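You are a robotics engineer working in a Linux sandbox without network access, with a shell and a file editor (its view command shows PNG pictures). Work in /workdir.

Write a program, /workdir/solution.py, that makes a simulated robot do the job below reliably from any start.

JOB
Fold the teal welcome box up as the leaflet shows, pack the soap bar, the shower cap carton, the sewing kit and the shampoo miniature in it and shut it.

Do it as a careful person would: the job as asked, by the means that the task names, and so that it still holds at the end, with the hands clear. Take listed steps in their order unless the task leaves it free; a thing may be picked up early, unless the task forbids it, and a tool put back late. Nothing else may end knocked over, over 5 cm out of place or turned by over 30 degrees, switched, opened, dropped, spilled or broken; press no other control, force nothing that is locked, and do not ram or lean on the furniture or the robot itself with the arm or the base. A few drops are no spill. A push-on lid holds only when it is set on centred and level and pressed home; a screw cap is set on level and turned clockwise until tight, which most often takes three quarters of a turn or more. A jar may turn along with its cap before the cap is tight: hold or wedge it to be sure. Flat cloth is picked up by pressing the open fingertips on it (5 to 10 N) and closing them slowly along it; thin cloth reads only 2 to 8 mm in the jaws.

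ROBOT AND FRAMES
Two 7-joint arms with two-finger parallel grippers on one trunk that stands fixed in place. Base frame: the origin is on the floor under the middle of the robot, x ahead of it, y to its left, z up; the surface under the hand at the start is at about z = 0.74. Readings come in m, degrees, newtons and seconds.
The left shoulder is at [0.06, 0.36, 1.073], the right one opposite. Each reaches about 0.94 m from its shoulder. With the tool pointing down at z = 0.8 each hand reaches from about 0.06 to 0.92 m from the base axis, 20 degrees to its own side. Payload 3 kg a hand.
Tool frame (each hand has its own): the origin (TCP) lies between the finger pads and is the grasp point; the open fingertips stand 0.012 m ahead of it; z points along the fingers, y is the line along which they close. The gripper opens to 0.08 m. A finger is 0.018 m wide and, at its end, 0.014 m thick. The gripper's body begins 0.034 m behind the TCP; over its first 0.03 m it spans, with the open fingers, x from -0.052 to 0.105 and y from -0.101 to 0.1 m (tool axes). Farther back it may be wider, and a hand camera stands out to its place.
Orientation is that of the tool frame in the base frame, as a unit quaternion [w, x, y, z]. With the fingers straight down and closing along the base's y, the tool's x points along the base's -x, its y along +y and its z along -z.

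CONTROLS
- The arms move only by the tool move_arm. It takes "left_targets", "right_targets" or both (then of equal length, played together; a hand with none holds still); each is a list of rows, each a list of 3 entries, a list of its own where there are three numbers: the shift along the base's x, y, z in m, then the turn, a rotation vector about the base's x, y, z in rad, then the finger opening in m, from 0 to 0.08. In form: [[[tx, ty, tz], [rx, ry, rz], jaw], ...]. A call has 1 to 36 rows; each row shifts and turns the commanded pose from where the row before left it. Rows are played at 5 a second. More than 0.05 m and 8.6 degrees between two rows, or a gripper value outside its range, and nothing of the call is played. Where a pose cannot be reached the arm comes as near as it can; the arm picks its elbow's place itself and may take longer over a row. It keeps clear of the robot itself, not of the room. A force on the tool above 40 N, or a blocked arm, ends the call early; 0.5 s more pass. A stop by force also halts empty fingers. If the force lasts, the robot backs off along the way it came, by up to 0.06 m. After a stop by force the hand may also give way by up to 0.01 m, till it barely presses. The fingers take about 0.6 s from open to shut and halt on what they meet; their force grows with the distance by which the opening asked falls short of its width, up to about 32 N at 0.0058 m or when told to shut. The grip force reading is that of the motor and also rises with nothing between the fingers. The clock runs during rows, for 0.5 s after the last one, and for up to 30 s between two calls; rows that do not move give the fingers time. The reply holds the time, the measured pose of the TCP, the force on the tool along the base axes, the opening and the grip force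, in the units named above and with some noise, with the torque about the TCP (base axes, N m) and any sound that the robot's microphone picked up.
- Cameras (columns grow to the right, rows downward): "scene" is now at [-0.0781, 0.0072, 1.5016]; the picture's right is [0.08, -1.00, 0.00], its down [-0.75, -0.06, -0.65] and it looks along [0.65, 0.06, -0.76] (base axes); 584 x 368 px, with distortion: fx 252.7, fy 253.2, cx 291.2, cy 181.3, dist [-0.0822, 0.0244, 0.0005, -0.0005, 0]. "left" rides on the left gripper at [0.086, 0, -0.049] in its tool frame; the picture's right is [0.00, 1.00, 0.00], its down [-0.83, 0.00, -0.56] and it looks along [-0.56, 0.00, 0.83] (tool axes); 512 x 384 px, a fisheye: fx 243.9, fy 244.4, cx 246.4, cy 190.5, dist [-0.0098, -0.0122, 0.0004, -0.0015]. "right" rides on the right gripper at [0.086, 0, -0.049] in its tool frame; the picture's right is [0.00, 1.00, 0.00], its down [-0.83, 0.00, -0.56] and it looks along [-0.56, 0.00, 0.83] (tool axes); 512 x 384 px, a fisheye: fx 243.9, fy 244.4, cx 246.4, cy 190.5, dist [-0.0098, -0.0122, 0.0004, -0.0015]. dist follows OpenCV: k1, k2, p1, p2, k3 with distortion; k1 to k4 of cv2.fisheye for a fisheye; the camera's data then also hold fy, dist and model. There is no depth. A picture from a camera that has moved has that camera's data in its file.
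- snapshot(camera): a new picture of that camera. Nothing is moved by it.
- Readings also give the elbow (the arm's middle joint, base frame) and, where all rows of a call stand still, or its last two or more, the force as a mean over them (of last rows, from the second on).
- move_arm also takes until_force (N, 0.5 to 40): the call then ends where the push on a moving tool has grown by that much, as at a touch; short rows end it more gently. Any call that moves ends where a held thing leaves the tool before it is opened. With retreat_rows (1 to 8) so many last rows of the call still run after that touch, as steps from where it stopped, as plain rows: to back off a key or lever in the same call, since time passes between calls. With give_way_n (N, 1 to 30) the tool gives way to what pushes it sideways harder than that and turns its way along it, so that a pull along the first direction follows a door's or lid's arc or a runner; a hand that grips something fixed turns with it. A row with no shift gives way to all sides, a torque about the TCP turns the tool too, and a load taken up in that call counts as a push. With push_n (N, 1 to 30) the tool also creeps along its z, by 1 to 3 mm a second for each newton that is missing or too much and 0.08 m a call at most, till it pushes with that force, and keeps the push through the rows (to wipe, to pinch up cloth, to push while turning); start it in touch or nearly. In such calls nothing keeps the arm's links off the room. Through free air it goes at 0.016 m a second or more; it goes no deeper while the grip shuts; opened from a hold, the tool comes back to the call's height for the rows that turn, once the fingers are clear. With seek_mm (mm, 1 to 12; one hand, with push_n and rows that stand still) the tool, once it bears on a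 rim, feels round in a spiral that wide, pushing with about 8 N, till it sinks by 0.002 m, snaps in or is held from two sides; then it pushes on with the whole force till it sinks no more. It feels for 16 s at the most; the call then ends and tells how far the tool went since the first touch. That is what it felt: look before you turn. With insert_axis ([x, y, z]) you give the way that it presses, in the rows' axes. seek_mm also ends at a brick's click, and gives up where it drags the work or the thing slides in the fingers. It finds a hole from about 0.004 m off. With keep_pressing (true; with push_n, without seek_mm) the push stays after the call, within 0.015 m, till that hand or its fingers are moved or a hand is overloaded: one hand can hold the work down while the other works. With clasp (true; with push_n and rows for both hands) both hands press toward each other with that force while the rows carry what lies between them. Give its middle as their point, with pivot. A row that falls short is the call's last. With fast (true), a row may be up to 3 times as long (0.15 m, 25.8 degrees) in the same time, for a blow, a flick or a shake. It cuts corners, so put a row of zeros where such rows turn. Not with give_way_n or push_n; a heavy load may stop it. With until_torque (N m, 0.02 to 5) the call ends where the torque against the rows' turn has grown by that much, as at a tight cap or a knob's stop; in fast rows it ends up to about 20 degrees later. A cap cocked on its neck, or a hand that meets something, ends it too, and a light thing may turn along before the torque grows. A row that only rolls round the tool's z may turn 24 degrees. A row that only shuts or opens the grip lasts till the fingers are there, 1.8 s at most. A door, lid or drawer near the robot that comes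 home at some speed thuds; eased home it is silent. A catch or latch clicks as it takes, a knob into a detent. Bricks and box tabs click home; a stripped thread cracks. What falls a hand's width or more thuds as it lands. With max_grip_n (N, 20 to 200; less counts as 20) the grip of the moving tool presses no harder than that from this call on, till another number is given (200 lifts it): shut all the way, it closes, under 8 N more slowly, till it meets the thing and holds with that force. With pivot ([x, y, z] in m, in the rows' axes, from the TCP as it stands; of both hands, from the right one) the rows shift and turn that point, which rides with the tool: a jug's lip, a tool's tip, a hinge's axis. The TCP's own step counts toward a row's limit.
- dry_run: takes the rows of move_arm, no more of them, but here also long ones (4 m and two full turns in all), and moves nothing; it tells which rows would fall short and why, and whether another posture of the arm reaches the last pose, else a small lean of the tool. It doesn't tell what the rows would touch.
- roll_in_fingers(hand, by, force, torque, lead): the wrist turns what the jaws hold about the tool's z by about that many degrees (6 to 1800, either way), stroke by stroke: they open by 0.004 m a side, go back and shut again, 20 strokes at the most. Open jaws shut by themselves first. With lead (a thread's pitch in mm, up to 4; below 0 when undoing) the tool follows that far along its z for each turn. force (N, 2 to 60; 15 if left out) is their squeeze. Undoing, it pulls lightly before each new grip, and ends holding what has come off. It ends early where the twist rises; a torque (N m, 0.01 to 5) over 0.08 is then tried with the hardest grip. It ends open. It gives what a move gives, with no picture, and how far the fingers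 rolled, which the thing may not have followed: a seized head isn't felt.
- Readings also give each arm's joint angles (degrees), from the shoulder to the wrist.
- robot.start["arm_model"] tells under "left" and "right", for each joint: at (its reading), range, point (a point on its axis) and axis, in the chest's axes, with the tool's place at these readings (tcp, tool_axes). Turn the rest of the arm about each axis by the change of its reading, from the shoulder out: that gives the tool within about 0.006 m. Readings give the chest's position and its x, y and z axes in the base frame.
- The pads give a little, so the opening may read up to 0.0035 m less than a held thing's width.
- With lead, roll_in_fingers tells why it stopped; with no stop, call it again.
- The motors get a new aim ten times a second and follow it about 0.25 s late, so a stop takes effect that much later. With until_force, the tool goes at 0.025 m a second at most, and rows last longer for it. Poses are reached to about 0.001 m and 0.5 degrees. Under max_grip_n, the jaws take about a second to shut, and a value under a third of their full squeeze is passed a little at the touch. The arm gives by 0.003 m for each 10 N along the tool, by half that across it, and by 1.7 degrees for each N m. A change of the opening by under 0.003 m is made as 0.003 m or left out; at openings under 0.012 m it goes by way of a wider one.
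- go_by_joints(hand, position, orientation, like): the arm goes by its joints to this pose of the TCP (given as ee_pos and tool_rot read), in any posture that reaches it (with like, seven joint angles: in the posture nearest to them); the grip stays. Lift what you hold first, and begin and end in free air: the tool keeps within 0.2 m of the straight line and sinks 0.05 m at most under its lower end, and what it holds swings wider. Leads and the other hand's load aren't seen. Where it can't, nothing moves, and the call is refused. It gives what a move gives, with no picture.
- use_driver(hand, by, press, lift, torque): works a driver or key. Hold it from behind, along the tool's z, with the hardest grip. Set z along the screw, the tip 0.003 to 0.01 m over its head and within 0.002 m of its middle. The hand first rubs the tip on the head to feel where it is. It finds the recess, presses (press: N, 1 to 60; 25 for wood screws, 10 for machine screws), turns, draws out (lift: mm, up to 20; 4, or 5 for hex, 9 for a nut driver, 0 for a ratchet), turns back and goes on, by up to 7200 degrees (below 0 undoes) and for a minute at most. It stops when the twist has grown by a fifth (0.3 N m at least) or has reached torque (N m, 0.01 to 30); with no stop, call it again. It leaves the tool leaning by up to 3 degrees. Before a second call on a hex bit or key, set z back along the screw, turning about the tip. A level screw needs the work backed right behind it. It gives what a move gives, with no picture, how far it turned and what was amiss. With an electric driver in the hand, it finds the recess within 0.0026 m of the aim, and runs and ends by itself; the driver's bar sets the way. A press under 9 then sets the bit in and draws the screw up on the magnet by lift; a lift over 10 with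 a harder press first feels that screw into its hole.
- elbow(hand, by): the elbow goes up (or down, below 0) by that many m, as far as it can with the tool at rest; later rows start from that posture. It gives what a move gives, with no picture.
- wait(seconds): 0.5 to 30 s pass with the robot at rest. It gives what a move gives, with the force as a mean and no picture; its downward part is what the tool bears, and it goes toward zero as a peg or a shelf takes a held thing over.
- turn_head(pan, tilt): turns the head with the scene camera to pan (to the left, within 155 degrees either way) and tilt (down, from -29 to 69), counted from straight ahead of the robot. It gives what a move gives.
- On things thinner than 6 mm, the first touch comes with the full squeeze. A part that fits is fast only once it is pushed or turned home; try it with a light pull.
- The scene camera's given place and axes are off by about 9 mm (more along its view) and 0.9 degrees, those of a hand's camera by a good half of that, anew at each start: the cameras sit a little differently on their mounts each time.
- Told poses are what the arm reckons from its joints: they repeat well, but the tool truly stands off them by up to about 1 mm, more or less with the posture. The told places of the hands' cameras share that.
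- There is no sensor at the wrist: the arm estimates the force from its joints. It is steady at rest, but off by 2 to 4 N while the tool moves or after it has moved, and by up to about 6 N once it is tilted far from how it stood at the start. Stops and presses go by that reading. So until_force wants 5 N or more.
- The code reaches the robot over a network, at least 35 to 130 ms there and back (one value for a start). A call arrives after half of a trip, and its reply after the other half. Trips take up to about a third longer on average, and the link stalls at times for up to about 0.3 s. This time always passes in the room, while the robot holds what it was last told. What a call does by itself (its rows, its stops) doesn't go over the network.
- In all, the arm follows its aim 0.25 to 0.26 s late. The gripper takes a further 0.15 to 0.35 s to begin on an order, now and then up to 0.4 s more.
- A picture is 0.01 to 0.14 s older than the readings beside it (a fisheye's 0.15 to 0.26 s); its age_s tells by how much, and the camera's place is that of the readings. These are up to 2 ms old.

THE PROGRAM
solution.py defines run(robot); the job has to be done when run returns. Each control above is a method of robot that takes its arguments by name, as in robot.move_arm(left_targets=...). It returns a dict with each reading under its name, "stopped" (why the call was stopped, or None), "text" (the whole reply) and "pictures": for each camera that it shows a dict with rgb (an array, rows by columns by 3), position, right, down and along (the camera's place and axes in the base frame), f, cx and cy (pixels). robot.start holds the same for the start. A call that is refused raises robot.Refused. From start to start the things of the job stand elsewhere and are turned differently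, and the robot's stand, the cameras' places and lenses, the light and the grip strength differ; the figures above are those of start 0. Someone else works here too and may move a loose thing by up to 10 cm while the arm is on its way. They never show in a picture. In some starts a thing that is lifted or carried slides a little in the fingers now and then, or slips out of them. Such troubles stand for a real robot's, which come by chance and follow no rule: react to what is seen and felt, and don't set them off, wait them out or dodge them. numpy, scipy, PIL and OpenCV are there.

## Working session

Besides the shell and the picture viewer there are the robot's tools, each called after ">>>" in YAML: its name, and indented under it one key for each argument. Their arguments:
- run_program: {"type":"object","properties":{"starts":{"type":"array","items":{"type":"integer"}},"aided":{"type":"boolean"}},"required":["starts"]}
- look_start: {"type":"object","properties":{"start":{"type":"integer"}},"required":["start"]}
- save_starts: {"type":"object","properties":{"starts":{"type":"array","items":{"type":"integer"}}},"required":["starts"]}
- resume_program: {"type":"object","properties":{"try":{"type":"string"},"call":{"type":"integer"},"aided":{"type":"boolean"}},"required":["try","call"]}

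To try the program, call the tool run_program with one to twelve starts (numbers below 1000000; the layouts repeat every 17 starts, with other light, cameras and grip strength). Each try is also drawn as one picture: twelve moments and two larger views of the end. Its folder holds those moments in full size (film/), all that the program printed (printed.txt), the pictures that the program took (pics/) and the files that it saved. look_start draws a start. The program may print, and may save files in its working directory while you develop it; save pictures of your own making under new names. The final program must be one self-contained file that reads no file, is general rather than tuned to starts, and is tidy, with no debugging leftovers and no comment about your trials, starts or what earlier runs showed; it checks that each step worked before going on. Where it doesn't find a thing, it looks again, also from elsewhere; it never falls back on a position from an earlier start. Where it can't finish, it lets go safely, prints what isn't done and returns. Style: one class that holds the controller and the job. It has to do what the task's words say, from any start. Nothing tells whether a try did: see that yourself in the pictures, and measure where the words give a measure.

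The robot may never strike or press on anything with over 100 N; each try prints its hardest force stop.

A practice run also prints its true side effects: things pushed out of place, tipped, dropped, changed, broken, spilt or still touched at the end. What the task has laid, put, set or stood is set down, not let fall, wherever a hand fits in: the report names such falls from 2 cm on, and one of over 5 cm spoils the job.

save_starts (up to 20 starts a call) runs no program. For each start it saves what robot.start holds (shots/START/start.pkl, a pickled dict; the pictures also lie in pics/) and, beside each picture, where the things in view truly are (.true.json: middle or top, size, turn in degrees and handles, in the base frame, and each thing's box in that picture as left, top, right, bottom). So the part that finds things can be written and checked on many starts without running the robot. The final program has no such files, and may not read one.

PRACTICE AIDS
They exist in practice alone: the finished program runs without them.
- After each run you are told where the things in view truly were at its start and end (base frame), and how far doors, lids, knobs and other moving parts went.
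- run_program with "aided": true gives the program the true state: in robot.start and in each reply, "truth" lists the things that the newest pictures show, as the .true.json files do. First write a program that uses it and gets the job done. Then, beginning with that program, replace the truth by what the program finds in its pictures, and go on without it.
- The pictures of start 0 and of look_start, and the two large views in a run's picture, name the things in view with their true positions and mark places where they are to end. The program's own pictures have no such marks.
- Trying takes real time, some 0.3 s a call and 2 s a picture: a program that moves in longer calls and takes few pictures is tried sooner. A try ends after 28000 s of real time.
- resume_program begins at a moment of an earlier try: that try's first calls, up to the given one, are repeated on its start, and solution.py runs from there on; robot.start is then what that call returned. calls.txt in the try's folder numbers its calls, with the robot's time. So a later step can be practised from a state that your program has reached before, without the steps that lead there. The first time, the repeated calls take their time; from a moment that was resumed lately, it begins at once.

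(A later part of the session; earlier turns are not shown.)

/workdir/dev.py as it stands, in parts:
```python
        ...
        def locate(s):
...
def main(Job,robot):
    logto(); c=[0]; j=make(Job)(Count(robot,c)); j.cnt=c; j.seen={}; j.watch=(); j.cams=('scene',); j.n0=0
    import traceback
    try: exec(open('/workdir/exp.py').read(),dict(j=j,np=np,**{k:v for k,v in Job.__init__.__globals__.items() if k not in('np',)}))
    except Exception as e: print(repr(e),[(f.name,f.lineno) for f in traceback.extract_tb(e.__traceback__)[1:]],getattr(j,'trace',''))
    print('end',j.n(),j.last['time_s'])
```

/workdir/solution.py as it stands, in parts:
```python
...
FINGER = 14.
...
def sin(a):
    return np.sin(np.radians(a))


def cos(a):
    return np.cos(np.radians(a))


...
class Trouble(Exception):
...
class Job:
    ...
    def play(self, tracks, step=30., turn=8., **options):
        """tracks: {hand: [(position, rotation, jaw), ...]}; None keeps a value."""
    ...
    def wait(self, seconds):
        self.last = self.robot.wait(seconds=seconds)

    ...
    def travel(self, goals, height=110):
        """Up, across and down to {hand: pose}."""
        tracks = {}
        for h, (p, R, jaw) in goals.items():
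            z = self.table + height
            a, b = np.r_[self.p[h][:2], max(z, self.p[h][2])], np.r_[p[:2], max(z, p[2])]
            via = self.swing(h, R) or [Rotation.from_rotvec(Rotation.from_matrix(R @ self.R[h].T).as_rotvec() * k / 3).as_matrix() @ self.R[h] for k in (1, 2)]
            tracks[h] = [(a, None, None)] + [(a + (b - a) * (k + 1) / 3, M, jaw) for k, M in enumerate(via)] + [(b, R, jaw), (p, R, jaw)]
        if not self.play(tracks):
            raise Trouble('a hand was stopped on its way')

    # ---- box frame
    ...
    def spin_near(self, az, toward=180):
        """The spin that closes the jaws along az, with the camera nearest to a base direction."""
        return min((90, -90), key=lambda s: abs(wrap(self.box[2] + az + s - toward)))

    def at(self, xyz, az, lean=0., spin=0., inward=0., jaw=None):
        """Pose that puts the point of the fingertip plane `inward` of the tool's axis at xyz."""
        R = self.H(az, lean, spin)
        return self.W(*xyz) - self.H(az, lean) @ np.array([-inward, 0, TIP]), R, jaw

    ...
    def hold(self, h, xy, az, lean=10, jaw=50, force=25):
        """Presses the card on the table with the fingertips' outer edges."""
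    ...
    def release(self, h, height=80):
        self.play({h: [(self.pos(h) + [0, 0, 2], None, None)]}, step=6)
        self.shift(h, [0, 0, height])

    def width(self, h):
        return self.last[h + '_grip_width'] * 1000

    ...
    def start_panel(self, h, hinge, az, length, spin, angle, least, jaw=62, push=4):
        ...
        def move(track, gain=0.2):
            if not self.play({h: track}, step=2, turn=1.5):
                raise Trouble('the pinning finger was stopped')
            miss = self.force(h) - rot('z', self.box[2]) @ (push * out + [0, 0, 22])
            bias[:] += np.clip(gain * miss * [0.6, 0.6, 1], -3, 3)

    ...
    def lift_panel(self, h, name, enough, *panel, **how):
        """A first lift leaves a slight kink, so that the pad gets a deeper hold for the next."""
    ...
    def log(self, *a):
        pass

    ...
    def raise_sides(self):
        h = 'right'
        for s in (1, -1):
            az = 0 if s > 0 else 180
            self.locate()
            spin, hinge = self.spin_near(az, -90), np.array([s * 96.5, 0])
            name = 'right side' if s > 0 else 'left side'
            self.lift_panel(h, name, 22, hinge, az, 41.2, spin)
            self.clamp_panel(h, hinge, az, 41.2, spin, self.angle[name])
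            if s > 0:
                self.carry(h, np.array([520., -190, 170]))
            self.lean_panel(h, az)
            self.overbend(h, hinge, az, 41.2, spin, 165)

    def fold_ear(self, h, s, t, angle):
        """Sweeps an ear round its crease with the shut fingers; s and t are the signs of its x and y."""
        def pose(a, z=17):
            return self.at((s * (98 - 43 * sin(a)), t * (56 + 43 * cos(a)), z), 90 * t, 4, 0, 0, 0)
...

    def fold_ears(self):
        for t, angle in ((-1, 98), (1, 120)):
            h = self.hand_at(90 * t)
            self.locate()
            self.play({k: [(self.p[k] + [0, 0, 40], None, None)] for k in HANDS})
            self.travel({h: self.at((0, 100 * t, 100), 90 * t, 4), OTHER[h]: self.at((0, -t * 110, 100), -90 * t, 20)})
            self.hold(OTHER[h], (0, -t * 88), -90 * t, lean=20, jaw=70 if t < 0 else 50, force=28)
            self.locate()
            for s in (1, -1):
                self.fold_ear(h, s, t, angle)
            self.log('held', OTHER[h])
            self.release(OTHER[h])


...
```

```bash
cd /workdir; cat log.txt
```

```text
#1 locate | 556,-142,741,-161,0  ?
#2 locate | 556,-142,741,-161,0  ?
#16 lifted 8 7 6 14 14 11 9 R [103.7  -0.   13.5] F[ 6.6  0.7 24.6] w58.6 g9 | 558,-141,741,-161,0 RS=31 ?
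#20 locate | 557,-141,741,-161,0 RS=13 ?
#35 lifted 6 13 12 9 13 10 6 9 R [101.7  -0.9  15.2] F[ 2.8  0.5 21.5] w53.3 g9 | 558,-140,741,-161,0 RS=52 ?
#39 locate | 558,-141,742,-161,0 RS=28 ?
#42 clamped R [97.7 -0.2 28. ] F[-0.5  1.   4. ] w2.5 g19 | 557,-142,742,-161,0 RS=89 ?
#45 carried R [97.5 -0.1 29. ] F[-2.3  1.7 -1. ] w2.5 g19 | 519,-191,742,170,0  ?
#50 leant R [104.8   0.2  57.4] F[-1.1  1.2 -2. ] w29.5 g0 | 518,-192,742,170,0 RS=70 ?
#53 pinned R [86.3 -0.1 11.1] F[ 3.1  4.5 12. ] w79.0 g0 | 518,-192,741,170,0  ?
#55 over R [63.8 -1.1 15.8] F[ 7.1  2.7 15.6] w35.7 g0 | 518,-191,741,170,0 RS=132 ?
#58 pressed R [57.4 -1.   9.1] F[ 0.1 -0.7 12. ] w23.2 g2 | 521,-191,741,170,0 RS=161 rfe=-78 rbe=-78 ?
#60 free R [80.7  0.4 78. ] F[-0.3 -0.1 -0.7] w69.8 g0 | 522,-192,742,170,0 RS=96 rfe=-43 rbe=-43 ?
#61 locate | 522,-192,742,170,0  ?
#62 locate | 522,-192,742,170,0  ?
#76 lifted 8 8 7 5 13 11 9 R [-101.9    0.1   14.2] F[-5.4 -0.8 22. ] w58.6 g9 | 518,-191,741,170,0 LS=33 ?
#80 locate | 517,-191,742,170,0 LS=15 ?
#97 lifted 10 9 7 12 9 7 10 6 R [-99.   -0.1  15.7] F[-4.5 -0.5 22.6] w52.1 g6 | 513,-191,741,171,0 LS=55 ?
#101 locate | 510,-191,742,170,0 LS=29 ?
#104 clamped R [-94.   -0.6  26.4] F[-0.7  1.2  2.6] w2.5 g19 | 507,-190,742,170,0 LS=89 ?
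#110 leant R [-100.2   -0.3   55.9] F[-0.7  0.7 -1.1] w29.5 g0 | 508,-192,742,170,0 LS=70 ?
#113 pinned R [-83.4  -0.6  11.4] F[ 1.9  1.7 12.1] w80.0 g0 | 508,-191,741,170,0  ?
#115 over R [-61.9  -0.4  16.5] F[-5.7 -0.3 12.6] w36.6 g0 | 510,-192,741,170,0 LS=131 ?
#118 pressed R [-57.3  -1.4   9.3] F[-0.9  1.1 14.2] w22.9 g2 | 505,-191,741,171,0 LS=158 lfe=-70 lbe=-70 ?
#120 free R [-76.    0.   77.4] F[-0.7 -0.4 -0.6] w69.4 g0 | 502,-191,742,171,0 LS=92 lfe=-33 lbe=-33 ?
#121 locate | 502,-191,742,171,0  ?
#129 locate | 502,-191,741,171,0  ?
   ! #131 stopped in row 5 (left hand): the force on the tool passed its limit at 43 N (the readings are from after the stop); the commanded pose is now the measured one
#133 ear L [119.6 -91.5  25.8] F[-1.5  0.6  1.7] w0.0 g0 | 509,-197,742,167,0 RS=80 rfe=-16 ?
#138 ear L [-54.9 -49.1  17.7] F[-0.6  0.1 -0.2] w0.0 g0 | 524,-215,741,159,0 RS=96 rfe=-6 IW=1 ?
#140 held R [-0.6 81.5  6.1] F[-0.3  0.1  3.6] w69.4 g0 | 524,-215,741,159,0  ?
#143 locate | 524,-215,742,159,0  ?
#151 locate | 524,-215,742,159,0  ?
   ! #152 stopped in row 10 (right hand): the force on the tool passed its limit at 40 N (the readings are from after the stop); the commanded pose is now the measured one
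Trouble('a hand was stopped on its way') [('<module>', 2), ('fold_ears', 334), ('fold_ear', 319), ('travel', 111)] ['10', '9', '7', '12', '9', '7', '10', '6']
end #152 288.9
```

```bash
cd /workdir; sed -i 's/41.2, spin, 165)/41.2, spin, 145)/' solution.py
```

```text
(no output)
```

>>> run_program:
  starts: [9]
  aided: true

```text
start 9: the program ran to its end; ended at 289 s after 151 calls; force stops 1, the hardest at 40 N; side effects: welcome box front is still touched; welcome box right back ear is still touched; picture: runs/048_start9/film.png
truly, at the start (base frame, m): teal welcome box middle [0.556, -0.142, 0.741], turned -161.0 degrees; soap bar middle [0.689, 0.364, 0.752], turned -16.0 degrees; teal welcome box inside top [0.556, -0.143, 0.743], turned -161.0 degrees; shower cap carton middle [0.778, 0.333, 0.752], turned -25.0 degrees; sewing kit middle [0.662, 0.285, 0.752], turned -23.0 degrees; shampoo miniature middle [0.748, 0.254, 0.752], turned -14.0 degrees; teal welcome box back wall middle [0.582, -0.217, 0.741], turned to -0.0 degrees (shut 90.0, open 0.0); teal welcome box left side middle [0.666, -0.103, 0.741], turned to 0.0 degrees (shut 90.0, open 0.0); teal welcome box front wall middle [0.53, -0.066, 0.741], turned to -0.0 degrees (shut 90.0, open 0.0); teal welcome box left back ear middle [0.692, -0.178, 0.741], turned to 0.0 degrees (shut 90.0, open 0.0); teal welcome box lid middle [0.606, -0.287, 0.741], turned to -0.0 degrees (shut 90.0, open 0.0); teal welcome box right side middle [0.445, -0.18, 0.741], turned to 0.0 degrees (shut 90.0, open 0.0); teal welcome box right back ear middle [0.471, -0.255, 0.741], turned to 0.0 degrees (shut 90.0, open 0.0); teal welcome box wall top middle [0.522, -0.044, 0.741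], turned to 0.0 degrees (shut 90.0, open 0.0); teal welcome box left lid wing middle [0.708, -0.255, 0.741], turned to 0.0 degrees (shut 90.0, open 0.0); teal welcome box left front ear middle [0.64, -0.026, 0.741], turned to -0.0 degrees (shut 90.0, open 0.0)
truly, at the end (base frame, m): teal welcome box middle [0.51, -0.192, 0.742], turned 169.0 degrees; soap bar middle [0.689, 0.364, 0.752], turned -16.0 degrees; teal welcome box inside top [0.51, -0.194, 0.743], turned 169.0 degrees; shower cap carton middle [0.778, 0.333, 0.752], turned -25.0 degrees; sewing kit middle [0.662, 0.285, 0.752], turned -23.0 degrees; shampoo miniature middle [0.748, 0.254, 0.752], turned -14.0 degrees; teal welcome box front wall middle [0.526, -0.114, 0.742], turned to -0.0 degrees (shut 90.0, open 0.0); teal welcome box wall top middle [0.531, -0.091, 0.742], turned to 1.1 degrees (shut 90.0, open 0.0); teal welcome box right back ear middle [0.396, -0.25, 0.761], turned to -3.3 degrees (shut 90.0, open 0.0); teal welcome box inner wall middle [0.536, -0.068, 0.742], turned to 0.8 degrees (shut 90.0, open 0.0); teal welcome box left front ear middle [0.599, -0.141, 0.765], turned to 62.6 degrees (shut 90.0, open 0.0); teal welcome box right front ear middle [0.449, -0.117, 0.766], turned to 77.0 degrees (shut 90.0, open 0.0); teal welcome box right lid wing middle [0.374, -0.325, 0.742], turned to 0.0 degrees (shut 90.0, open 0.0); teal welcome box right side middle [0.413, -0.172, 0.762], turned to 81.2 degrees (shut 90.0, open 0.0); teal welcome box left side middle [0.607, -0.212, 0.762], turned to 83.0 degrees (shut 90.0, open 0.0); teal welcome box back wall middle [0.495, -0.27, 0.742], turned to 0.0 degrees (shut 90.0, open 0.0)
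truly, parts that move: teal welcome box back wall turns from 90 (shut) to 0 (open) degrees: -0 at the start, -0.1 to -0 on the way, 0 at the end; teal welcome box left side turns from 90 (shut) to 0 (open) degrees: 0 at the start, 0 to 140.9 on the way, 83 at the end; teal welcome box front wall turns from 90 (shut) to 0 (open) degrees: -0 at the start, -0.2 to 0.2 on the way, -0 at the end; teal welcome box left back ear turns from 90 (shut) to 0 (open) degrees: 0 at the start, -13.8 to 0.2 on the way, 0.2 at the end; teal welcome box lid turns from 90 (shut) to 0 (open) degrees: -0 at the start, -0 to 0.1 on the way, 0.1 at the end; teal welcome box right side turns from 90 (shut) to 0 (open) degrees: 0 at the start, 0 to 143.3 on the way, 81.2 at the end; teal welcome box right back ear turns from 90 (shut) to 0 (open) degrees: 0 at the start, -20.8 to 0 on the way, -3.3 at the end; teal welcome box wall top turns from 90 (shut) to 0 (open) degrees: 0 at the start, 0 to 1.1 on the way, 1.1 at the end
```

```bash
cd /workdir; tail -n +9 log.txt
```

```text
#50 leant R [104.3   0.   55.8] F[-1.4  1.3 -1.8] w29.5 g0 | 519,-190,742,170,0 RS=70 ?
#53 pinned R [85.6 -0.1 11. ] F[ 4.2  3.5 12.5] w79.0 g0 | 519,-190,741,170,0  ?
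#55 over R [61.9 -0.6 16.1] F[ 4.3 -0.7 15.9] w35.7 g0 | 520,-190,741,170,0 RS=132 ?
#58 pressed R [59.6 -0.7 13.4] F[ 5.8  0.8 17.9] w30.4 g1 | 521,-190,741,170,0 RS=143 rfe=-21 rbe=-21 ?
#60 free R [79.9 -0.1 78.1] F[-0.5 -0.6 -1.7] w69.8 g0 | 521,-190,742,170,0 RS=85 rfe=-8 rbe=-8 ?
#61 locate | 521,-190,742,170,0  ?
#62 locate | 521,-190,742,170,0  ?
#76 lifted 8 7 7 5 10 8 6 R [-102.3    0.4   14.1] F[-3.1  0.6 21.3] w58.3 g6 | 517,-190,741,170,0 LS=32 ?
#80 locate | 516,-190,742,170,0 LS=14 ?
#97 lifted 10 9 6 12 9 7 10 6 R [-100.2    0.4   15.4] F[-3.2 -0.7 21.4] w52.1 g6 | 513,-190,741,171,0 LS=54 ?
#101 locate | 511,-190,742,171,0 LS=29 ?
#104 clamped R [-95.6   0.5  26.3] F[-1.1  0.7  0.9] w2.5 g20 | 509,-189,742,170,0 LS=89 ?
#110 leant R [-101.4    0.6   55.8] F[-1.6  0.5 -1.4] w29.5 g0 | 509,-190,742,171,0 LS=70 ?
#113 pinned R [-84.8   0.5  11.6] F[-0.1  2.4 12. ] w80.0 g0 | 509,-190,741,171,0  ?
#115 over R [-63.2  -0.1  16.5] F[-4.5  1.7 12. ] w36.3 g0 | 511,-189,741,171,0 LS=128 ?
#118 pressed R [-60.9   0.   14.2] F[-5.6  1.9 14.4] w30.1 g2 | 511,-189,741,170,0 LS=141 lfe=-14 lbe=-14 ?
#120 free R [-77.7   0.5  77.5] F[-0.9 -0.2 -2.1] w69.8 g0 | 507,-189,742,170,0 LS=84 lfe=0 lbe=0 ?
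#121 locate | 507,-189,742,170,0  ?
#128 locate | 507,-189,742,170,0  ?
#132 ear L [ 54.5 -50.3  17.3] F[-1.1  0.2  1.6] w0.0 g24 | 512,-192,742,168,0 RS=88 rfe=132 WT=1 ?
#137 ear L [-56.4 -50.2  16.8] F[-0.7 -1.1  0.5] w0.0 g24 | 512,-192,742,168,0 LS=86 lfe=107 rfe=77 ?
#139 held R [-0.2 83.   6.1] F[-2.7  2.8 26. ] w69.4 g0 | 512,-192,742,168,0 LS=83 lfe=63 ?
#142 locate | 510,-192,742,169,0 RS=82 ?
#150 locate | 511,-192,742,169,0  ?
   ! #151 stopped in row 10 (right hand): the force on the tool passed its limit at 40 N (the readings are from after the stop); the commanded pose is now the measured one
Trouble('a hand was stopped on its way') [('<module>', 2), ('fold_ears', 334), ('fold_ear', 319), ('travel', 111)] ['10', '9', '6', '12', '9', '7', '10', '6']
end #151 289.2
```

```bash
cd /workdir; ls runs/048_start9/film; tail -12 runs/048_start9/calls.txt | cut -c1-200
```

```text
00_0s.png
01_20s.png
02_52s.png
03_69s.png
04_94s.png
05_118s.png
06_160s.png
07_198s.png
08_222s.png
09_251s.png
10_274s.png
11_289s.png
140 275.3 s move_arm
141 276.5 s move_arm
142 276.6 s snapshot
143 277.6 s move_arm
144 279.2 s move_arm
145 281.2 s move_arm
146 283.2 s move_arm
147 284.4 s move_arm
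148 285.4 s move_arm
149 286.2 s move_arm
150 286.3 s snapshot
151 289.2 s move_arm
```

View /workdir/runs/048_start9/film.png

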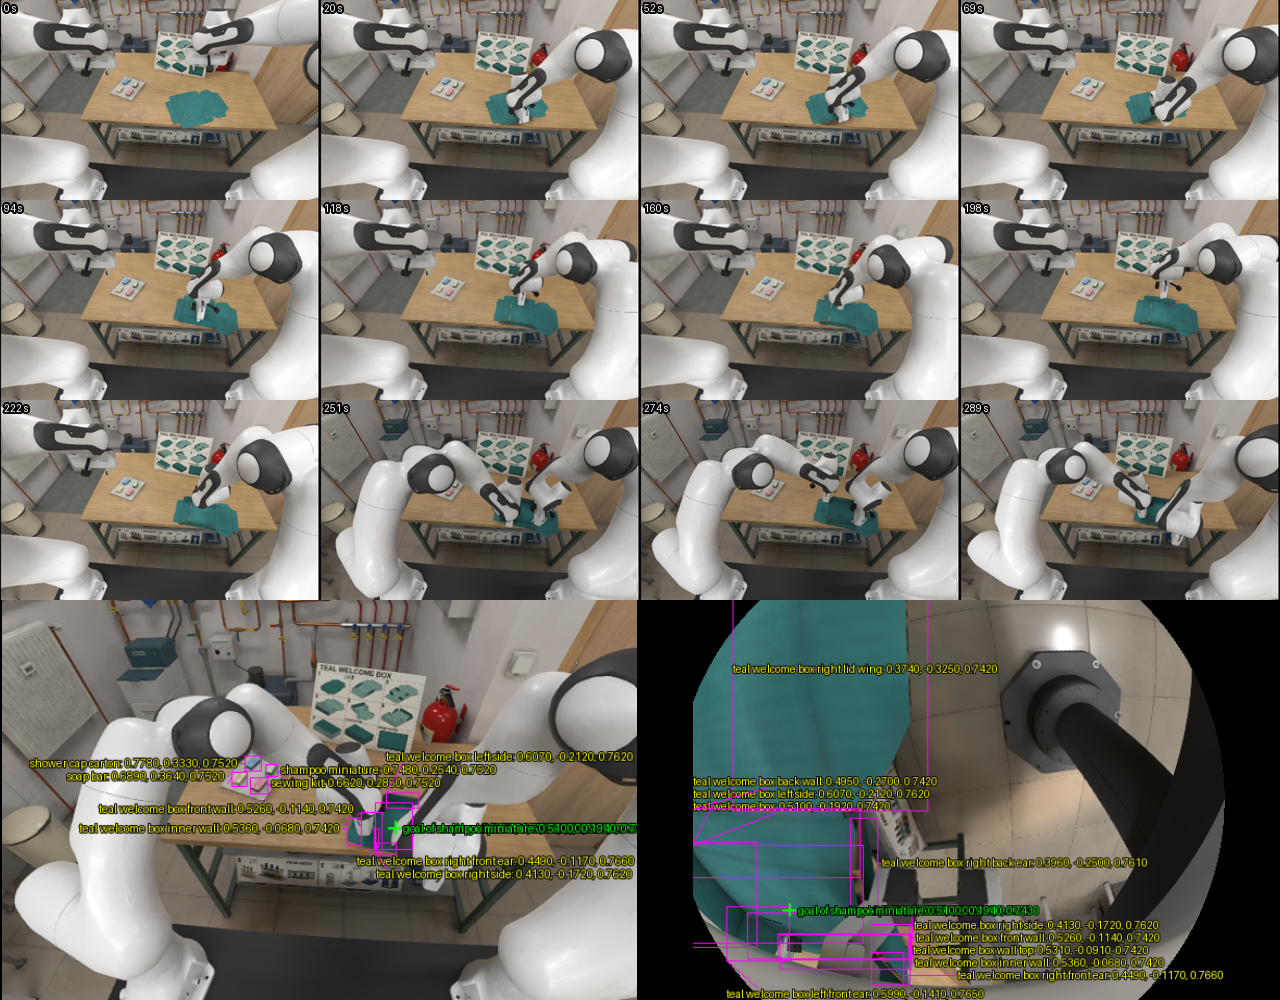

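```bash
cd /workdir; python - <<'E'
s=open('solution.py').read()
s=s.replace("""            tracks[h] = [(a, None, None)] + [(a + (b - a) * (k + 1) / 3, M, jaw) for k, M in enumerate(via)] + [(b, R, jaw), (p, R, jaw)]
        if not self.play(tracks):
            raise Trouble('a hand was stopped on its way')
""","""            tracks[h] = [(a, None, None)] + [(a + (b - a) * (k + 1) / 3, M, jaw) for k, M in enumerate(via)] + [(b, R, jaw)]
        done = self.play(tracks, max_grip_n=200)
        if done and any(abs(self.width(h) - self.jaw[h]) > 4 for h in goals):
            self.wait(1.5)
        if not (done and self.play({h: [goal] for h, goal in goals.items()}, step=20)):
            raise Trouble('a hand was stopped on its way')
""")
open('solution.py','w').write(s)
E
cat > exp.py <<'E'
j.n0=128; j.locate(); j.watch=('RS','rfe')
j.p['right']=j.at((0,88,-1),90,20,0,-8.7)[0]; j.log('start')
h='left'; s,t=1,-1
def pose(a,z=17): return j.at((s*(98-43*sin(a)),t*(56+43*cos(a)),z),90*t,4,0,0,0)
j.travel({h:pose(-50)}); j.log('down',h)
for a in (-30,-15,0,15,30,45,60,75,90,98):
    j.play({h:[pose(a-7),pose(a)]},step=8); j.log('a%d'%a,h)
j.log('end')
E
```

```text
(no output)
```

>>> resume_program:
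  try: "048_start9"
  call: 128
  aided: true

```text
start 9: the program ran to its end; ended at 250 s after 26 calls; force stops 1, the hardest at 43 N; side effects: welcome box back is still touched; welcome box right front ear is still touched; picture: runs/049_start9/film.png
truly, at the start (base frame, m): teal welcome box middle [0.556, -0.142, 0.741], turned -161.0 degrees; soap bar middle [0.689, 0.364, 0.752], turned -16.0 degrees; teal welcome box inside top [0.556, -0.143, 0.743], turned -161.0 degrees; shower cap carton middle [0.778, 0.333, 0.752], turned -25.0 degrees; sewing kit middle [0.662, 0.285, 0.752], turned -23.0 degrees; shampoo miniature middle [0.748, 0.254, 0.752], turned -14.0 degrees; teal welcome box back wall middle [0.582, -0.217, 0.741], turned to -0.0 degrees (shut 90.0, open 0.0); teal welcome box left side middle [0.666, -0.103, 0.741], turned to 0.0 degrees (shut 90.0, open 0.0); teal welcome box front wall middle [0.53, -0.066, 0.741], turned to -0.0 degrees (shut 90.0, open 0.0); teal welcome box left back ear middle [0.692, -0.178, 0.741], turned to 0.0 degrees (shut 90.0, open 0.0); teal welcome box lid middle [0.606, -0.287, 0.741], turned to -0.0 degrees (shut 90.0, open 0.0); teal welcome box right side middle [0.445, -0.18, 0.741], turned to 0.0 degrees (shut 90.0, open 0.0); teal welcome box right back ear middle [0.471, -0.255, 0.741], turned to 0.0 degrees (shut 90.0, open 0.0); teal welcome box wall top middle [0.522, -0.044, 0.741], turned to 0.0 degrees (shut 90.0, open 0.0); teal welcome box left lid wing middle [0.708, -0.255, 0.741], turned to 0.0 degrees (shut 90.0, open 0.0); teal welcome box left front ear middle [0.64, -0.026, 0.741], turned to -0.0 degrees (shut 90.0, open 0.0)
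truly, at the end (base frame, m): teal welcome box middle [0.526, -0.221, 0.743], turned 162.0 degrees; soap bar middle [0.689, 0.364, 0.752], turned -16.0 degrees; teal welcome box inside top [0.526, -0.223, 0.745], turned 162.0 degrees; shower cap carton middle [0.778, 0.333, 0.752], turned -25.0 degrees; sewing kit middle [0.662, 0.285, 0.752], turned -23.0 degrees; shampoo miniature middle [0.748, 0.254, 0.752], turned -14.0 degrees; teal welcome box right front ear middle [0.476, -0.143, 0.767], turned to 81.2 degrees (shut 90.0, open 0.0); teal welcome box back wall middle [0.502, -0.297, 0.741], turned to 1.9 degrees (shut 90.0, open 0.0); teal welcome box right side middle [0.433, -0.192, 0.764], turned to 87.5 degrees (shut 90.0, open 0.0); teal welcome box right back ear middle [0.406, -0.266, 0.761], turned to -8.0 degrees (shut 90.0, open 0.0); teal welcome box lid middle [0.479, -0.368, 0.742], turned to 0.1 degrees (shut 90.0, open 0.0); teal welcome box front wall middle [0.551, -0.145, 0.746], turned to -0.6 degrees (shut 90.0, open 0.0); teal welcome box wall top middle [0.558, -0.123, 0.746], turned to -0.1 degrees (shut 90.0, open 0.0); teal welcome box inner wall middle [0.565, -0.1, 0.747], turned to 1.2 degrees (shut 90.0, open 0.0); teal welcome box left back ear middle [0.601, -0.329, 0.76], turned to 1.1 degrees (shut 90.0, open 0.0); teal welcome box right lid wing middle [0.377, -0.338, 0.742], turned to 0.0 degrees (shut 90.0, open 0.0)
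truly, parts that move: teal welcome box back wall turns from 90 (shut) to 0 (open) degrees: -0 at the start, -0.1 to 3.6 on the way, 1.9 at the end; teal welcome box left side turns from 90 (shut) to 0 (open) degrees: 0 at the start, 0 to 140.9 on the way, 83.8 at the end; teal welcome box front wall turns from 90 (shut) to 0 (open) degrees: -0 at the start, -15.3 to 0.2 on the way, -0.6 at the end; teal welcome box left back ear turns from 90 (shut) to 0 (open) degrees: 0 at the start, -13.8 to 2 on the way, 1.1 at the end; teal welcome box lid turns from 90 (shut) to 0 (open) degrees: -0 at the start, -0 to 0.6 on the way, 0.1 at the end; teal welcome box right side turns from 90 (shut) to 0 (open) degrees: 0 at the start, 0 to 143.3 on the way, 87.5 at the end; teal welcome box right back ear turns from 90 (shut) to 0 (open) degrees: 0 at the start, -20.8 to 0 on the way, -8 at the end; teal welcome box wall top turns from 90 (shut) to 0 (open) degrees: 0 at the start, -0.1 to 9.1 on the way, -0.1 at the end
```

```bash
cd /workdir; cat log.txt
```

```text
#129 locate | 507,-189,742,170,0 RS=85 rbe=-8 ?
#130 start L [  -0.9 -100.1   99.7] F[ 0.4 -1.   0.8] w80.0 g0 R [ 1.2 81.3  5.9] F[ 0.9  0.1 27.3] w69.8 g0 | 507,-189,742,170,0  ?rfe
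#133 down L [130.9 -83.8  16.8] F[-0.7 -0.4  1.1] w0.0 g24 | 507,-189,742,170,0 LS=84 rfe=-8 ?
#135 a-30 L [119.6 -92.7  17. ] F[-0.5  0.   1. ] w0.0 g24 | 507,-189,741,170,0 rfe=-2 ?
#137 a-15 L [109.5 -97.7  16.6] F[-0.4  0.3  1.5] w0.0 g24 | 507,-189,742,170,0 RS=91 rfe=8 ?
#139 a0 L [ 98.3 -98.1  17.4] F[1.3 0.4 0.7] w0.0 g24 | 507,-189,742,170,0 RS=97 rfe=18 ?
#141 a15 L [ 89.1 -96.   18.1] F[5.3 1.8 3.7] w0.0 g24 | 508,-189,742,170,1 RS=100 rfe=28 FW=-4 WT=2 ?
#143 a30 L [ 79.8 -93.2  18.6] F[ 9.6 -4.5  6. ] w0.0 g24 | 510,-190,743,169,2 RS=102 rfe=36 FW=-7 WT=4 IW=1 BW=2 ?
#145 a45 L [ 70.2 -90.1  19.5] F[ 10.7 -11.4   9.7] w0.0 g24 | 513,-194,744,167,3 RS=103 rfe=41 FW=-10 WT=6 BW=3 ?
#147 a60 L [ 61.  -85.6  20.1] F[ 10.7 -22.2  13.2] w0.0 g25 | 517,-199,745,165,3 rfe=45 FW=-12 WT=7 ?
#149 a75 L [ 54.  -79.5  20.8] F[  8.4 -32.2  17.4] w0.0 g24 | 519,-203,746,164,4 rfe=50 lbe=2 FW=-15 WT=9 IW=2 BW=4 ?
   ! #150 stopped in row 2 (left hand): the force on the tool passed its limit at 43 N (the readings are from after the stop); the commanded pose is now the measured one
#151 a90 L [ 52.9 -78.6  19.4] F[-1.3 -0.   0.6] w0.0 g24 | 528,-219,742,161,0 RS=88 rfe=34 FW=-0 WT=-0 IW=1 BW=0 ?
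#153 a98 L [ 55.8 -50.6  18.2] F[-1.3 -2.   0.7] w0.0 g0 | 526,-221,743,162,2 RS=88 rfe=81 BW=2 ?
#154 end L [ 55.8 -50.6  18.2] F[-1.3 -2.   0.7] w0.0 g0 R [-1.9 89.6  6. ] F[-0.6  1.6  4. ] w69.8 g0 | 526,-221,743,162,2  ?
end #154 249.5
```

```bash
cd /workdir; python - <<'E'
s=open('solution.py').read()
a=s.index("        def pose(a, z=17):"); b=s.index("    def fold_ears(")
s=s[:a]+'''        def pose(a, z):
            face = np.clip(a + 25, 0, 90)
            az = np.degrees(np.arctan2(t * sin(face), s * cos(face)))
            return self.at((s * (97.5 - 40 * sin(a)), t * (56 + 40 * cos(a)), z), az, 10, 0, 0, 0)
        self.travel({h: pose(-45, 8)})
        self.play({h: [pose(a, np.interp(a, [-10, 90], [8, 20])) for a in np.linspace(-35, angle, 16)]}, step=8, turn=12)
        self.wait(10)
        self.log('ear', h)
        self.play({h: [pose(a, 20) for a in np.linspace(angle, 50, 6)[1:]] + [pose(50, 70)]}, step=12)

'''+s[b:]
s=s.replace("((-1, 98), (1, 120))","((-1, 105), (1, 120))")
s=s.replace("if not self.play({h: track}, step=2, turn=1.5)","if not self.play({h: track}, step=2, turn=1.5)")
s=s.replace("self.play({h: [pose(a, np.interp(a, [-10, 90], [8, 20])) for a in np.linspace(-35, angle, 16)]}, step=8, turn=12)","self.play({h: [pose(a, np.interp(a, [-10, 90], [8, 20])) for a in np.linspace(-35, angle, 20)]}, step=8)")
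open('solution.py','w').write(s)
E
cat > exp.py <<'E'
j.n0=121
j.fold_ears()
j.locate(); j.watch=('FW','WT','IW')
h='left'; az=-90; spin=j.spin_near(az)
j.travel({h:j.at((0,-160,100),az,2,spin,0,66),'right':j.at((0,150,100),90,30)})
j.hold('right',(0,140),90,lean=30,jaw=70,force=26)
j.lift_panel(h,'inner wall',7,np.array([0,-100.2]),az,45.8,spin,jaw=60,push=8)
j.log('kinked',h)
j.release('right',20)
j.hold('right',(0,88),90,lean=30,jaw=70,force=26)
j.locate()
E
```

```text
(no output)
```

>>> resume_program:
  try: "048_start9"
  call: 121
  aided: true

```text
start 9: the program ran to its end; ended at 222 s after 0 calls; force stops 0; side effects: none; picture: runs/050_start9/film.png
truly, at the start (base frame, m): teal welcome box middle [0.556, -0.142, 0.741], turned -161.0 degrees; soap bar middle [0.689, 0.364, 0.752], turned -16.0 degrees; teal welcome box inside top [0.556, -0.143, 0.743], turned -161.0 degrees; shower cap carton middle [0.778, 0.333, 0.752], turned -25.0 degrees; sewing kit middle [0.662, 0.285, 0.752], turned -23.0 degrees; shampoo miniature middle [0.748, 0.254, 0.752], turned -14.0 degrees; teal welcome box back wall middle [0.582, -0.217, 0.741], turned to -0.0 degrees (shut 90.0, open 0.0); teal welcome box left side middle [0.666, -0.103, 0.741], turned to 0.0 degrees (shut 90.0, open 0.0); teal welcome box front wall middle [0.53, -0.066, 0.741], turned to -0.0 degrees (shut 90.0, open 0.0); teal welcome box left back ear middle [0.692, -0.178, 0.741], turned to 0.0 degrees (shut 90.0, open 0.0); teal welcome box lid middle [0.606, -0.287, 0.741], turned to -0.0 degrees (shut 90.0, open 0.0); teal welcome box right side middle [0.445, -0.18, 0.741], turned to 0.0 degrees (shut 90.0, open 0.0); teal welcome box right back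 ear middle [0.471, -0.255, 0.741], turned to 0.0 degrees (shut 90.0, open 0.0); teal welcome box wall top middle [0.522, -0.044, 0.741], turned to 0.0 degrees (shut 90.0, open 0.0); teal welcome box left lid wing middle [0.708, -0.255, 0.741], turned to 0.0 degrees (shut 90.0, open 0.0); teal welcome box left front ear middle [0.64, -0.026, 0.741], turned to -0.0 degrees (shut 90.0, open 0.0)
truly, at the end (base frame, m): teal welcome box middle [0.507, -0.189, 0.742], turned 170.0 degrees; soap bar middle [0.689, 0.364, 0.752], turned -16.0 degrees; teal welcome box inside top [0.507, -0.19, 0.743], turned 170.0 degrees; shower cap carton middle [0.778, 0.333, 0.752], turned -25.0 degrees; sewing kit middle [0.662, 0.285, 0.752], turned -23.0 degrees; shampoo miniature middle [0.748, 0.254, 0.752], turned -14.0 degrees; teal welcome box left side middle [0.605, -0.205, 0.762], turned to 83.8 degrees (shut 90.0, open 0.0); teal welcome box left back ear middle [0.591, -0.283, 0.762], turned to 0.2 degrees (shut 90.0, open 0.0); teal welcome box left front ear middle [0.618, -0.125, 0.762], turned to 0.2 degrees (shut 90.0, open 0.0); teal welcome box back wall middle [0.494, -0.267, 0.742], turned to -0.0 degrees (shut 90.0, open 0.0); teal welcome box front wall middle [0.521, -0.11, 0.742], turned to 0.1 degrees (shut 90.0, open 0.0); teal welcome box wall top middle [0.525, -0.086, 0.742], turned to -0.0 degrees (shut 90.0, open 0.0); teal welcome box inner wall middle [0.529, -0.063, 0.742], turned to -0.0 degrees (shut 90.0, open 0.0); teal welcome box left lid wing middle [0.587, -0.361, 0.742], turned to 0.2 degrees (shut 90.0, open 0.0); teal welcome box right side middle [0.41, -0.172, 0.762], turned to 84.9 degrees (shut 90.0, open 0.0); teal welcome box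 lid middle [0.482, -0.341, 0.742], turned to 0.0 degrees (shut 90.0, open 0.0)
truly, parts that move: teal welcome box back wall turns from 90 (shut) to 0 (open) degrees: -0 at the start, -0.1 to -0 on the way, -0 at the end; teal welcome box left side turns from 90 (shut) to 0 (open) degrees: 0 at the start, 0 to 140.9 on the way, 83.8 at the end; teal welcome box front wall turns from 90 (shut) to 0 (open) degrees: -0 at the start, -0 to 0.2 on the way, 0.1 at the end; teal welcome box left back ear turns from 90 (shut) to 0 (open) degrees: 0 at the start, -13.8 to 0.2 on the way, 0.2 at the end; teal welcome box lid turns from 90 (shut) to 0 (open) degrees: -0 at the start, -0 to 0.1 on the way, 0 at the end; teal welcome box right side turns from 90 (shut) to 0 (open) degrees: 0 at the start, 0 to 143.3 on the way, 84.9 at the end; teal welcome box right back ear turns from 90 (shut) to 0 (open) degrees: 0 at the start, -20.8 to 0 on the way, -8 at the end; teal welcome box wall top turns from 90 (shut) to 0 (open) degrees: 0 at the start, 0 to 0 on the way, -0 at the end
```

```bash
cd /workdir; cat log.txt
```

```text
TypeError("'NoneType' object is not subscriptable") [('<module>', 2), ('fold_ears', 332), ('hand_at', 137)] 
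end #121 222.1
```

```bash
cd /workdir; cat > fake.py <<'E'
"""Dry check of exp.py against a robot that only follows its rows."""
import pickle,numpy as np,sys,lib,dev,solution
from scipy.spatial.transform import Rotation as Rot
class F:
    Refused=RuntimeError
    def __init__(s):
        s.start=pickle.load(open('shots/9/start.pkl','rb')); s.d=dict(s.start); s.d['text']='';s.d['stopped']=None
        s.d['truth']=[dict(name='teal welcome box',centre=[.51,-.19,.741],yaw=170,tilt=0)]+[dict(name='teal welcome box '+n,now=30,centre=[0,0,0]) for n in dev.AB if n not in dev.PIV]+[dict(name='teal welcome box '+n,now=30,centre=[0,0,0],pivot=list(lib.rz(170)@[q[0]/1e3,q[1]/1e3,0]+[.51,-.19,.741])) for n,q in dev.PIV.items() if n]
    def move_arm(s,**k):
        s.d=dict(s.d)
        for h in('left','right'):
            for t,w,j in k.get(h+'_targets',[]):
                assert np.linalg.norm(t)<=.05 and np.degrees(np.linalg.norm(w))<=8.6 and 0<=j<=.08,(t,w,j)
                s.d[h+'_ee_pos']=list(np.add(s.d[h+'_ee_pos'],t)); s.d[h+'_tool_rot']=lib.R2q(Rot.from_rotvec(w).as_matrix()@lib.q2R(s.d[h+'_tool_rot'])); s.d[h+'_grip_width']=j; s.d[h+'_grasp_force']=10; s.d[h+'_ft_force']=[0,0,25]
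        return s.d
    def __getattr__(s,k): return lambda **kw: s.d
dev.main(solution.Job,F())
L=open('log.txt').read().split('\n'); sys.stdout.write('\n'.join(L[-3:]))
E
sed -i 's/^j.n0=121/j.n0=121; j.locate()/' exp.py; python fake.py
```

```text
#182 locate | 510,-190,741,170,0  ?
end #182 0.0
```

>>> resume_program:
  try: "048_start9"
  call: 121
  aided: true

```text
start 9: the program ran to its end; ended at 469 s after 130 calls; force stops 0; side effects: welcome box back is still touched; picture: runs/051_start9/film.png
truly, at the start (base frame, m): teal welcome box middle [0.556, -0.142, 0.741], turned -161.0 degrees; soap bar middle [0.689, 0.364, 0.752], turned -16.0 degrees; teal welcome box inside top [0.556, -0.143, 0.743], turned -161.0 degrees; shower cap carton middle [0.778, 0.333, 0.752], turned -25.0 degrees; sewing kit middle [0.662, 0.285, 0.752], turned -23.0 degrees; shampoo miniature middle [0.748, 0.254, 0.752], turned -14.0 degrees; teal welcome box back wall middle [0.582, -0.217, 0.741], turned to -0.0 degrees (shut 90.0, open 0.0); teal welcome box left side middle [0.666, -0.103, 0.741], turned to 0.0 degrees (shut 90.0, open 0.0); teal welcome box front wall middle [0.53, -0.066, 0.741], turned to -0.0 degrees (shut 90.0, open 0.0); teal welcome box left back ear middle [0.692, -0.178, 0.741], turned to 0.0 degrees (shut 90.0, open 0.0); teal welcome box lid middle [0.606, -0.287, 0.741], turned to -0.0 degrees (shut 90.0, open 0.0); teal welcome box right side middle [0.445, -0.18, 0.741], turned to 0.0 degrees (shut 90.0, open 0.0); teal welcome box right back ear middle [0.471, -0.255, 0.741], turned to 0.0 degrees (shut 90.0, open 0.0); teal welcome box wall top middle [0.522, -0.044, 0.741], turned to 0.0 degrees (shut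 90.0, open 0.0); teal welcome box left lid wing middle [0.708, -0.255, 0.741], turned to 0.0 degrees (shut 90.0, open 0.0); teal welcome box left front ear middle [0.64, -0.026, 0.741], turned to -0.0 degrees (shut 90.0, open 0.0)
truly, at the end (base frame, m): teal welcome box middle [0.507, -0.189, 0.742], turned 170.0 degrees; soap bar middle [0.689, 0.364, 0.752], turned -16.0 degrees; teal welcome box inside top [0.507, -0.191, 0.743], turned 170.0 degrees; shower cap carton middle [0.778, 0.333, 0.752], turned -25.0 degrees; sewing kit middle [0.662, 0.285, 0.752], turned -23.0 degrees; shampoo miniature middle [0.748, 0.254, 0.752], turned -14.0 degrees; teal welcome box back wall middle [0.494, -0.268, 0.741], turned to -0.0 degrees (shut 90.0, open 0.0); teal welcome box lid middle [0.481, -0.341, 0.741], turned to 0.1 degrees (shut 90.0, open 0.0); teal welcome box left back ear middle [0.575, -0.261, 0.767], turned to 82.2 degrees (shut 90.0, open 0.0); teal welcome box right back ear middle [0.42, -0.234, 0.767], turned to 83.1 degrees (shut 90.0, open 0.0); teal welcome box inner wall middle [0.528, -0.066, 0.751], turned to 9.3 degrees (shut 90.0, open 0.0); teal welcome box wall top middle [0.524, -0.087, 0.742], turned to 14.1 degrees (shut 90.0, open 0.0); teal welcome box front wall middle [0.52, -0.111, 0.742], turned to -0.0 degrees (shut 90.0, open 0.0); teal welcome box left front ear middle [0.594, -0.141, 0.767], turned to 74.6 degrees (shut 90.0, open 0.0); teal welcome box right front ear middle [0.442, -0.115, 0.767], turned to 74.2 degrees (shut 90.0, open 0.0); teal welcome box left lid wing middle [0.586, -0.362, 0.742], turned to 0.2 degrees (shut 90.0, open 0.0)
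truly, parts that move: teal welcome box back wall turns from 90 (shut) to 0 (open) degrees: -0 at the start, -0.1 to 0.5 on the way, -0 at the end; teal welcome box left side turns from 90 (shut) to 0 (open) degrees: 0 at the start, 0 to 83.8 on the way, 75.7 at the end; teal welcome box front wall turns from 90 (shut) to 0 (open) degrees: -0 at the start, -0 to 0.1 on the way, -0 at the end; teal welcome box left back ear turns from 90 (shut) to 0 (open) degrees: 0 at the start, 0 to 138.8 on the way, 82.2 at the end; teal welcome box lid turns from 90 (shut) to 0 (open) degrees: -0 at the start, -0 to 0.1 on the way, 0.1 at the end; teal welcome box right side turns from 90 (shut) to 0 (open) degrees: 0 at the start, 0 to 84.9 on the way, 76.9 at the end; teal welcome box right back ear turns from 90 (shut) to 0 (open) degrees: 0 at the start, -8 to 140.1 on the way, 83.1 at the end; teal welcome box wall top turns from 90 (shut) to 0 (open) degrees: 0 at the start, 0 to 31.3 on the way, 14.1 at the end
```

```bash
cd /workdir; cat log.txt
```

```text
#122 locate | 507,-189,742,170,0 LS=84 RS=85 ?
#123 locate | 507,-189,742,170,0  ?
#132 locate | 507,-189,742,170,0 rbe=-8 ?
#137 ear L [ 58.2 -45.9  20.9] F[-1.5 -0.1 -0.9] w0.0 g24 | 507,-189,742,170,1 RS=81 rfe=126 ?
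#143 ear L [-59.3 -45.7  20.8] F[-1.3 -0.2  0. ] w0.0 g24 | 508,-189,742,170,0 LS=79 lfe=127 ?
#145 held R [-0.2 81.   5.7] F[ 1.9  0.4 28.2] w69.8 g0 | 508,-189,742,170,0 LS=78 lfe=75 ?
#148 locate | 507,-189,742,170,0 RS=80 ?
#158 locate | 508,-189,742,170,0 rfe=74 ?
#163 ear R [62.7 36.7 21. ] F[-0.5  1.1 -0.6] w0.0 g24 | 508,-189,742,170,0 RS=77 rbe=140 ?
#169 ear R [-62.1  37.7  21.3] F[-0.6  1.3 -1.2] w0.0 g24 | 508,-189,742,170,0 LS=76 lbe=139 ?
#171 held L [ -0.5 -79.8   5.6] F[ 0.6 -0.1 24.9] w49.9 g1 | 508,-189,742,170,0 lbe=82 ?
#174 locate | 508,-189,742,170,0  ?
#182 locate | 508,-189,742,170,0 rbe=83 ?
#197 lifted 8 7 6 14 12 10 8 L [  -0.2 -112.2   15.6] F[ 1.6 -8.9 22.9] w56.1 g8 | 508,-189,742,170,0 WT=19 IW=15 ?
#201 locate | 508,-189,742,170,0 WT=6 IW=2 ?
#218 lifted 9 8 7 5 12 9 7 L [   0.7 -111.8   16.1] F[ 0.2 -8.  22.2] w53.0 g7 | 508,-189,742,170,0 WT=26 IW=18 ?
#222 locate | 508,-189,742,170,0 WT=10 IW=5 ?
#239 lifted 7 6 12 10 6 10 7 L [   0.6 -110.3   15.4] F[ 1.2 -8.4 23.6] w50.2 g7 | 508,-189,742,170,0 WT=31 IW=23 ?
#243 locate | 508,-189,742,170,0 WT=14 IW=9 ?
#244 kinked L [  -0.4 -112.9   87.2] F[-2.  -0.1 -0.2] w56.4 g0 | 508,-189,742,170,0  ?
#251 locate | 507,-189,742,170,0  ?
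end #251 468.8
```

```bash
cd /workdir; python - <<'E'
s=open('solution.py').read()
a=s.index("    def fold_ears(")
s=s[:a]+'''    def roll_front(self, h):
        """Pushes the kinked front up with the back of the shut fingers, then pinches the inner wall down."""
        az = -90
        spin = self.spin_near(az)

        def u(a):
            return np.array([cos(a), sin(a)])

        def face(a, b, s):
            top = min(max(b / 2, b - 14), 90)
            return [0, 1.5] + 41 * u(a) + 6.9 * u(a + top) + s * u(a + b) + 1.5 * u(a + b - 90)

        def pose(q, lean, inward, jaw):
            return self.at((0, -59.2 - q[0], q[1]), az, lean, spin, inward, jaw)

        def back(a, b, lean, jaw, lift, gap=0):
            return pose(face(a, b, 38.9) - 6 * u(max(90, a + b)) + gap * u(a) + [0, lift], lean, jaw / 2 + FINGER, jaw)

        def pad(b, lean, clear, s=20):
            q = face(90, b, s)
            jaw = (1.5 + clear - q[0]) / cos(lean)
            return pose(q, lean, jaw / 2, jaw)
        return back, pad, pose, face

'''+s[a:]
open('solution.py','w').write(s)
E
cat > exp.py <<'E'
j.n0=251; j.locate(); j.watch=('FW','WT','IW','rfe','lfe'); j.cams=('scene','right')
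h='left'
back,pad,pose,face=j.roll_front(h)
j.travel({h:back(0,23,6,0,0,10)},60); j.log('down',h)
for w in [(0,25,6,0,0),(6,34,6,0,0),(16,42,8,0,4),(30,44,8,0,9),(45,44,10,28,12),(60,44,12,28,12),(75,44,14,28,8),(88,44,15,28,2),(94,55,15,28,0),(93,72,15,28,0)]:
    j.play({h:[back(*w)]},step=4); j.log(str(w),h)
for w in [(90,15,2),(105,14,2),(120,12,0),(135,9,0),(150,6,0),(165,3,0),(180,0,0)]:
    j.play({h:[pad(*w)]},step=3,max_grip_n=20); j.log(str(w),h)
E
python fake.py
```

```text
#307 (180, 0, 0) L [ -0.  -55.8  22.5] F[ 0.  0. 25.] w9.9 g10 | 510,-190,741,170,0  ?
end #307 0.0
```

>>> resume_program:
  try: "051_start9"
  call: 251
  aided: true

```text
start 9: the program ran to its end; ended at 500 s after 56 calls; force stops 0; side effects: welcome box front is still touched; welcome box inner is still touched; welcome box back is still touched; picture: runs/052_start9/film.png
truly, at the start (base frame, m): teal welcome box middle [0.556, -0.142, 0.741], turned -161.0 degrees; soap bar middle [0.689, 0.364, 0.752], turned -16.0 degrees; teal welcome box inside top [0.556, -0.143, 0.743], turned -161.0 degrees; shower cap carton middle [0.778, 0.333, 0.752], turned -25.0 degrees; sewing kit middle [0.662, 0.285, 0.752], turned -23.0 degrees; shampoo miniature middle [0.748, 0.254, 0.752], turned -14.0 degrees; teal welcome box back wall middle [0.582, -0.217, 0.741], turned to -0.0 degrees (shut 90.0, open 0.0); teal welcome box left side middle [0.666, -0.103, 0.741], turned to 0.0 degrees (shut 90.0, open 0.0); teal welcome box front wall middle [0.53, -0.066, 0.741], turned to -0.0 degrees (shut 90.0, open 0.0); teal welcome box left back ear middle [0.692, -0.178, 0.741], turned to 0.0 degrees (shut 90.0, open 0.0); teal welcome box lid middle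 [0.606, -0.287, 0.741], turned to -0.0 degrees (shut 90.0, open 0.0); teal welcome box right side middle [0.445, -0.18, 0.741], turned to 0.0 degrees (shut 90.0, open 0.0); teal welcome box right back ear middle [0.471, -0.255, 0.741], turned to 0.0 degrees (shut 90.0, open 0.0); teal welcome box wall top middle [0.522, -0.044, 0.741], turned to 0.0 degrees (shut 90.0, open 0.0); teal welcome box left lid wing middle [0.708, -0.255, 0.741], turned to 0.0 degrees (shut 90.0, open 0.0); teal welcome box left front ear middle [0.64, -0.026, 0.741], turned to -0.0 degrees (shut 90.0, open 0.0)
truly, at the end (base frame, m): teal welcome box middle [0.507, -0.189, 0.741], turned 170.0 degrees; soap bar middle [0.689, 0.364, 0.752], turned -16.0 degrees; teal welcome box inside top [0.507, -0.191, 0.743], turned 170.0 degrees; shower cap carton middle [0.778, 0.333, 0.752], turned -25.0 degrees; sewing kit middle [0.662, 0.285, 0.752], turned -23.0 degrees; shampoo miniature middle [0.748, 0.254, 0.752], turned -14.0 degrees; teal welcome box wall top middle [0.517, -0.132, 0.786], turned to 31.4 degrees (shut 90.0, open 0.0); teal welcome box inner wall middle [0.514, -0.147, 0.773], turned to 108.7 degrees (shut 90.0, open 0.0); teal welcome box back wall middle [0.494, -0.268, 0.741], turned to -0.0 degrees (shut 90.0, open 0.0); teal welcome box front wall middle [0.517, -0.131, 0.762], turned to 88.8 degrees (shut 90.0, open 0.0); teal welcome box lid middle [0.481, -0.341, 0.741], turned to 0.1 degrees (shut 90.0, open 0.0); teal welcome box left front ear middle [0.589, -0.147, 0.765], turned to 89.3 degrees (shut 90.0, open 0.0); teal welcome box right front ear middle [0.444, -0.122, 0.765], turned to 89.3 degrees (shut 90.0, open 0.0); teal welcome box left back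 ear middle [0.572, -0.26, 0.764], turned to 82.1 degrees (shut 90.0, open 0.0); teal welcome box right back ear middle [0.422, -0.234, 0.764], turned to 83.0 degrees (shut 90.0, open 0.0); teal welcome box left side middle [0.605, -0.206, 0.762], turned to 83.3 degrees (shut 90.0, open 0.0)
truly, parts that move: teal welcome box back wall turns from 90 (shut) to 0 (open) degrees: -0 at the start, -0.1 to 9 on the way, -0 at the end; teal welcome box left side turns from 90 (shut) to 0 (open) degrees: 0 at the start, 0 to 83.8 on the way, 83.3 at the end; teal welcome box front wall turns from 90 (shut) to 0 (open) degrees: -0 at the start, -0 to 92.4 on the way, 88.8 at the end; teal welcome box left back ear turns from 90 (shut) to 0 (open) degrees: 0 at the start, 0 to 138.8 on the way, 82.1 at the end; teal welcome box lid turns from 90 (shut) to 0 (open) degrees: -0 at the start, -0 to 0.1 on the way, 0.1 at the end; teal welcome box right side turns from 90 (shut) to 0 (open) degrees: 0 at the start, 0 to 84.9 on the way, 76.9 at the end; teal welcome box right back ear turns from 90 (shut) to 0 (open) degrees: 0 at the start, -8 to 140.1 on the way, 83 at the end; teal welcome box wall top turns from 90 (shut) to 0 (open) degrees: 0 at the start, 0 to 41.9 on the way, 31.4 at the end
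```

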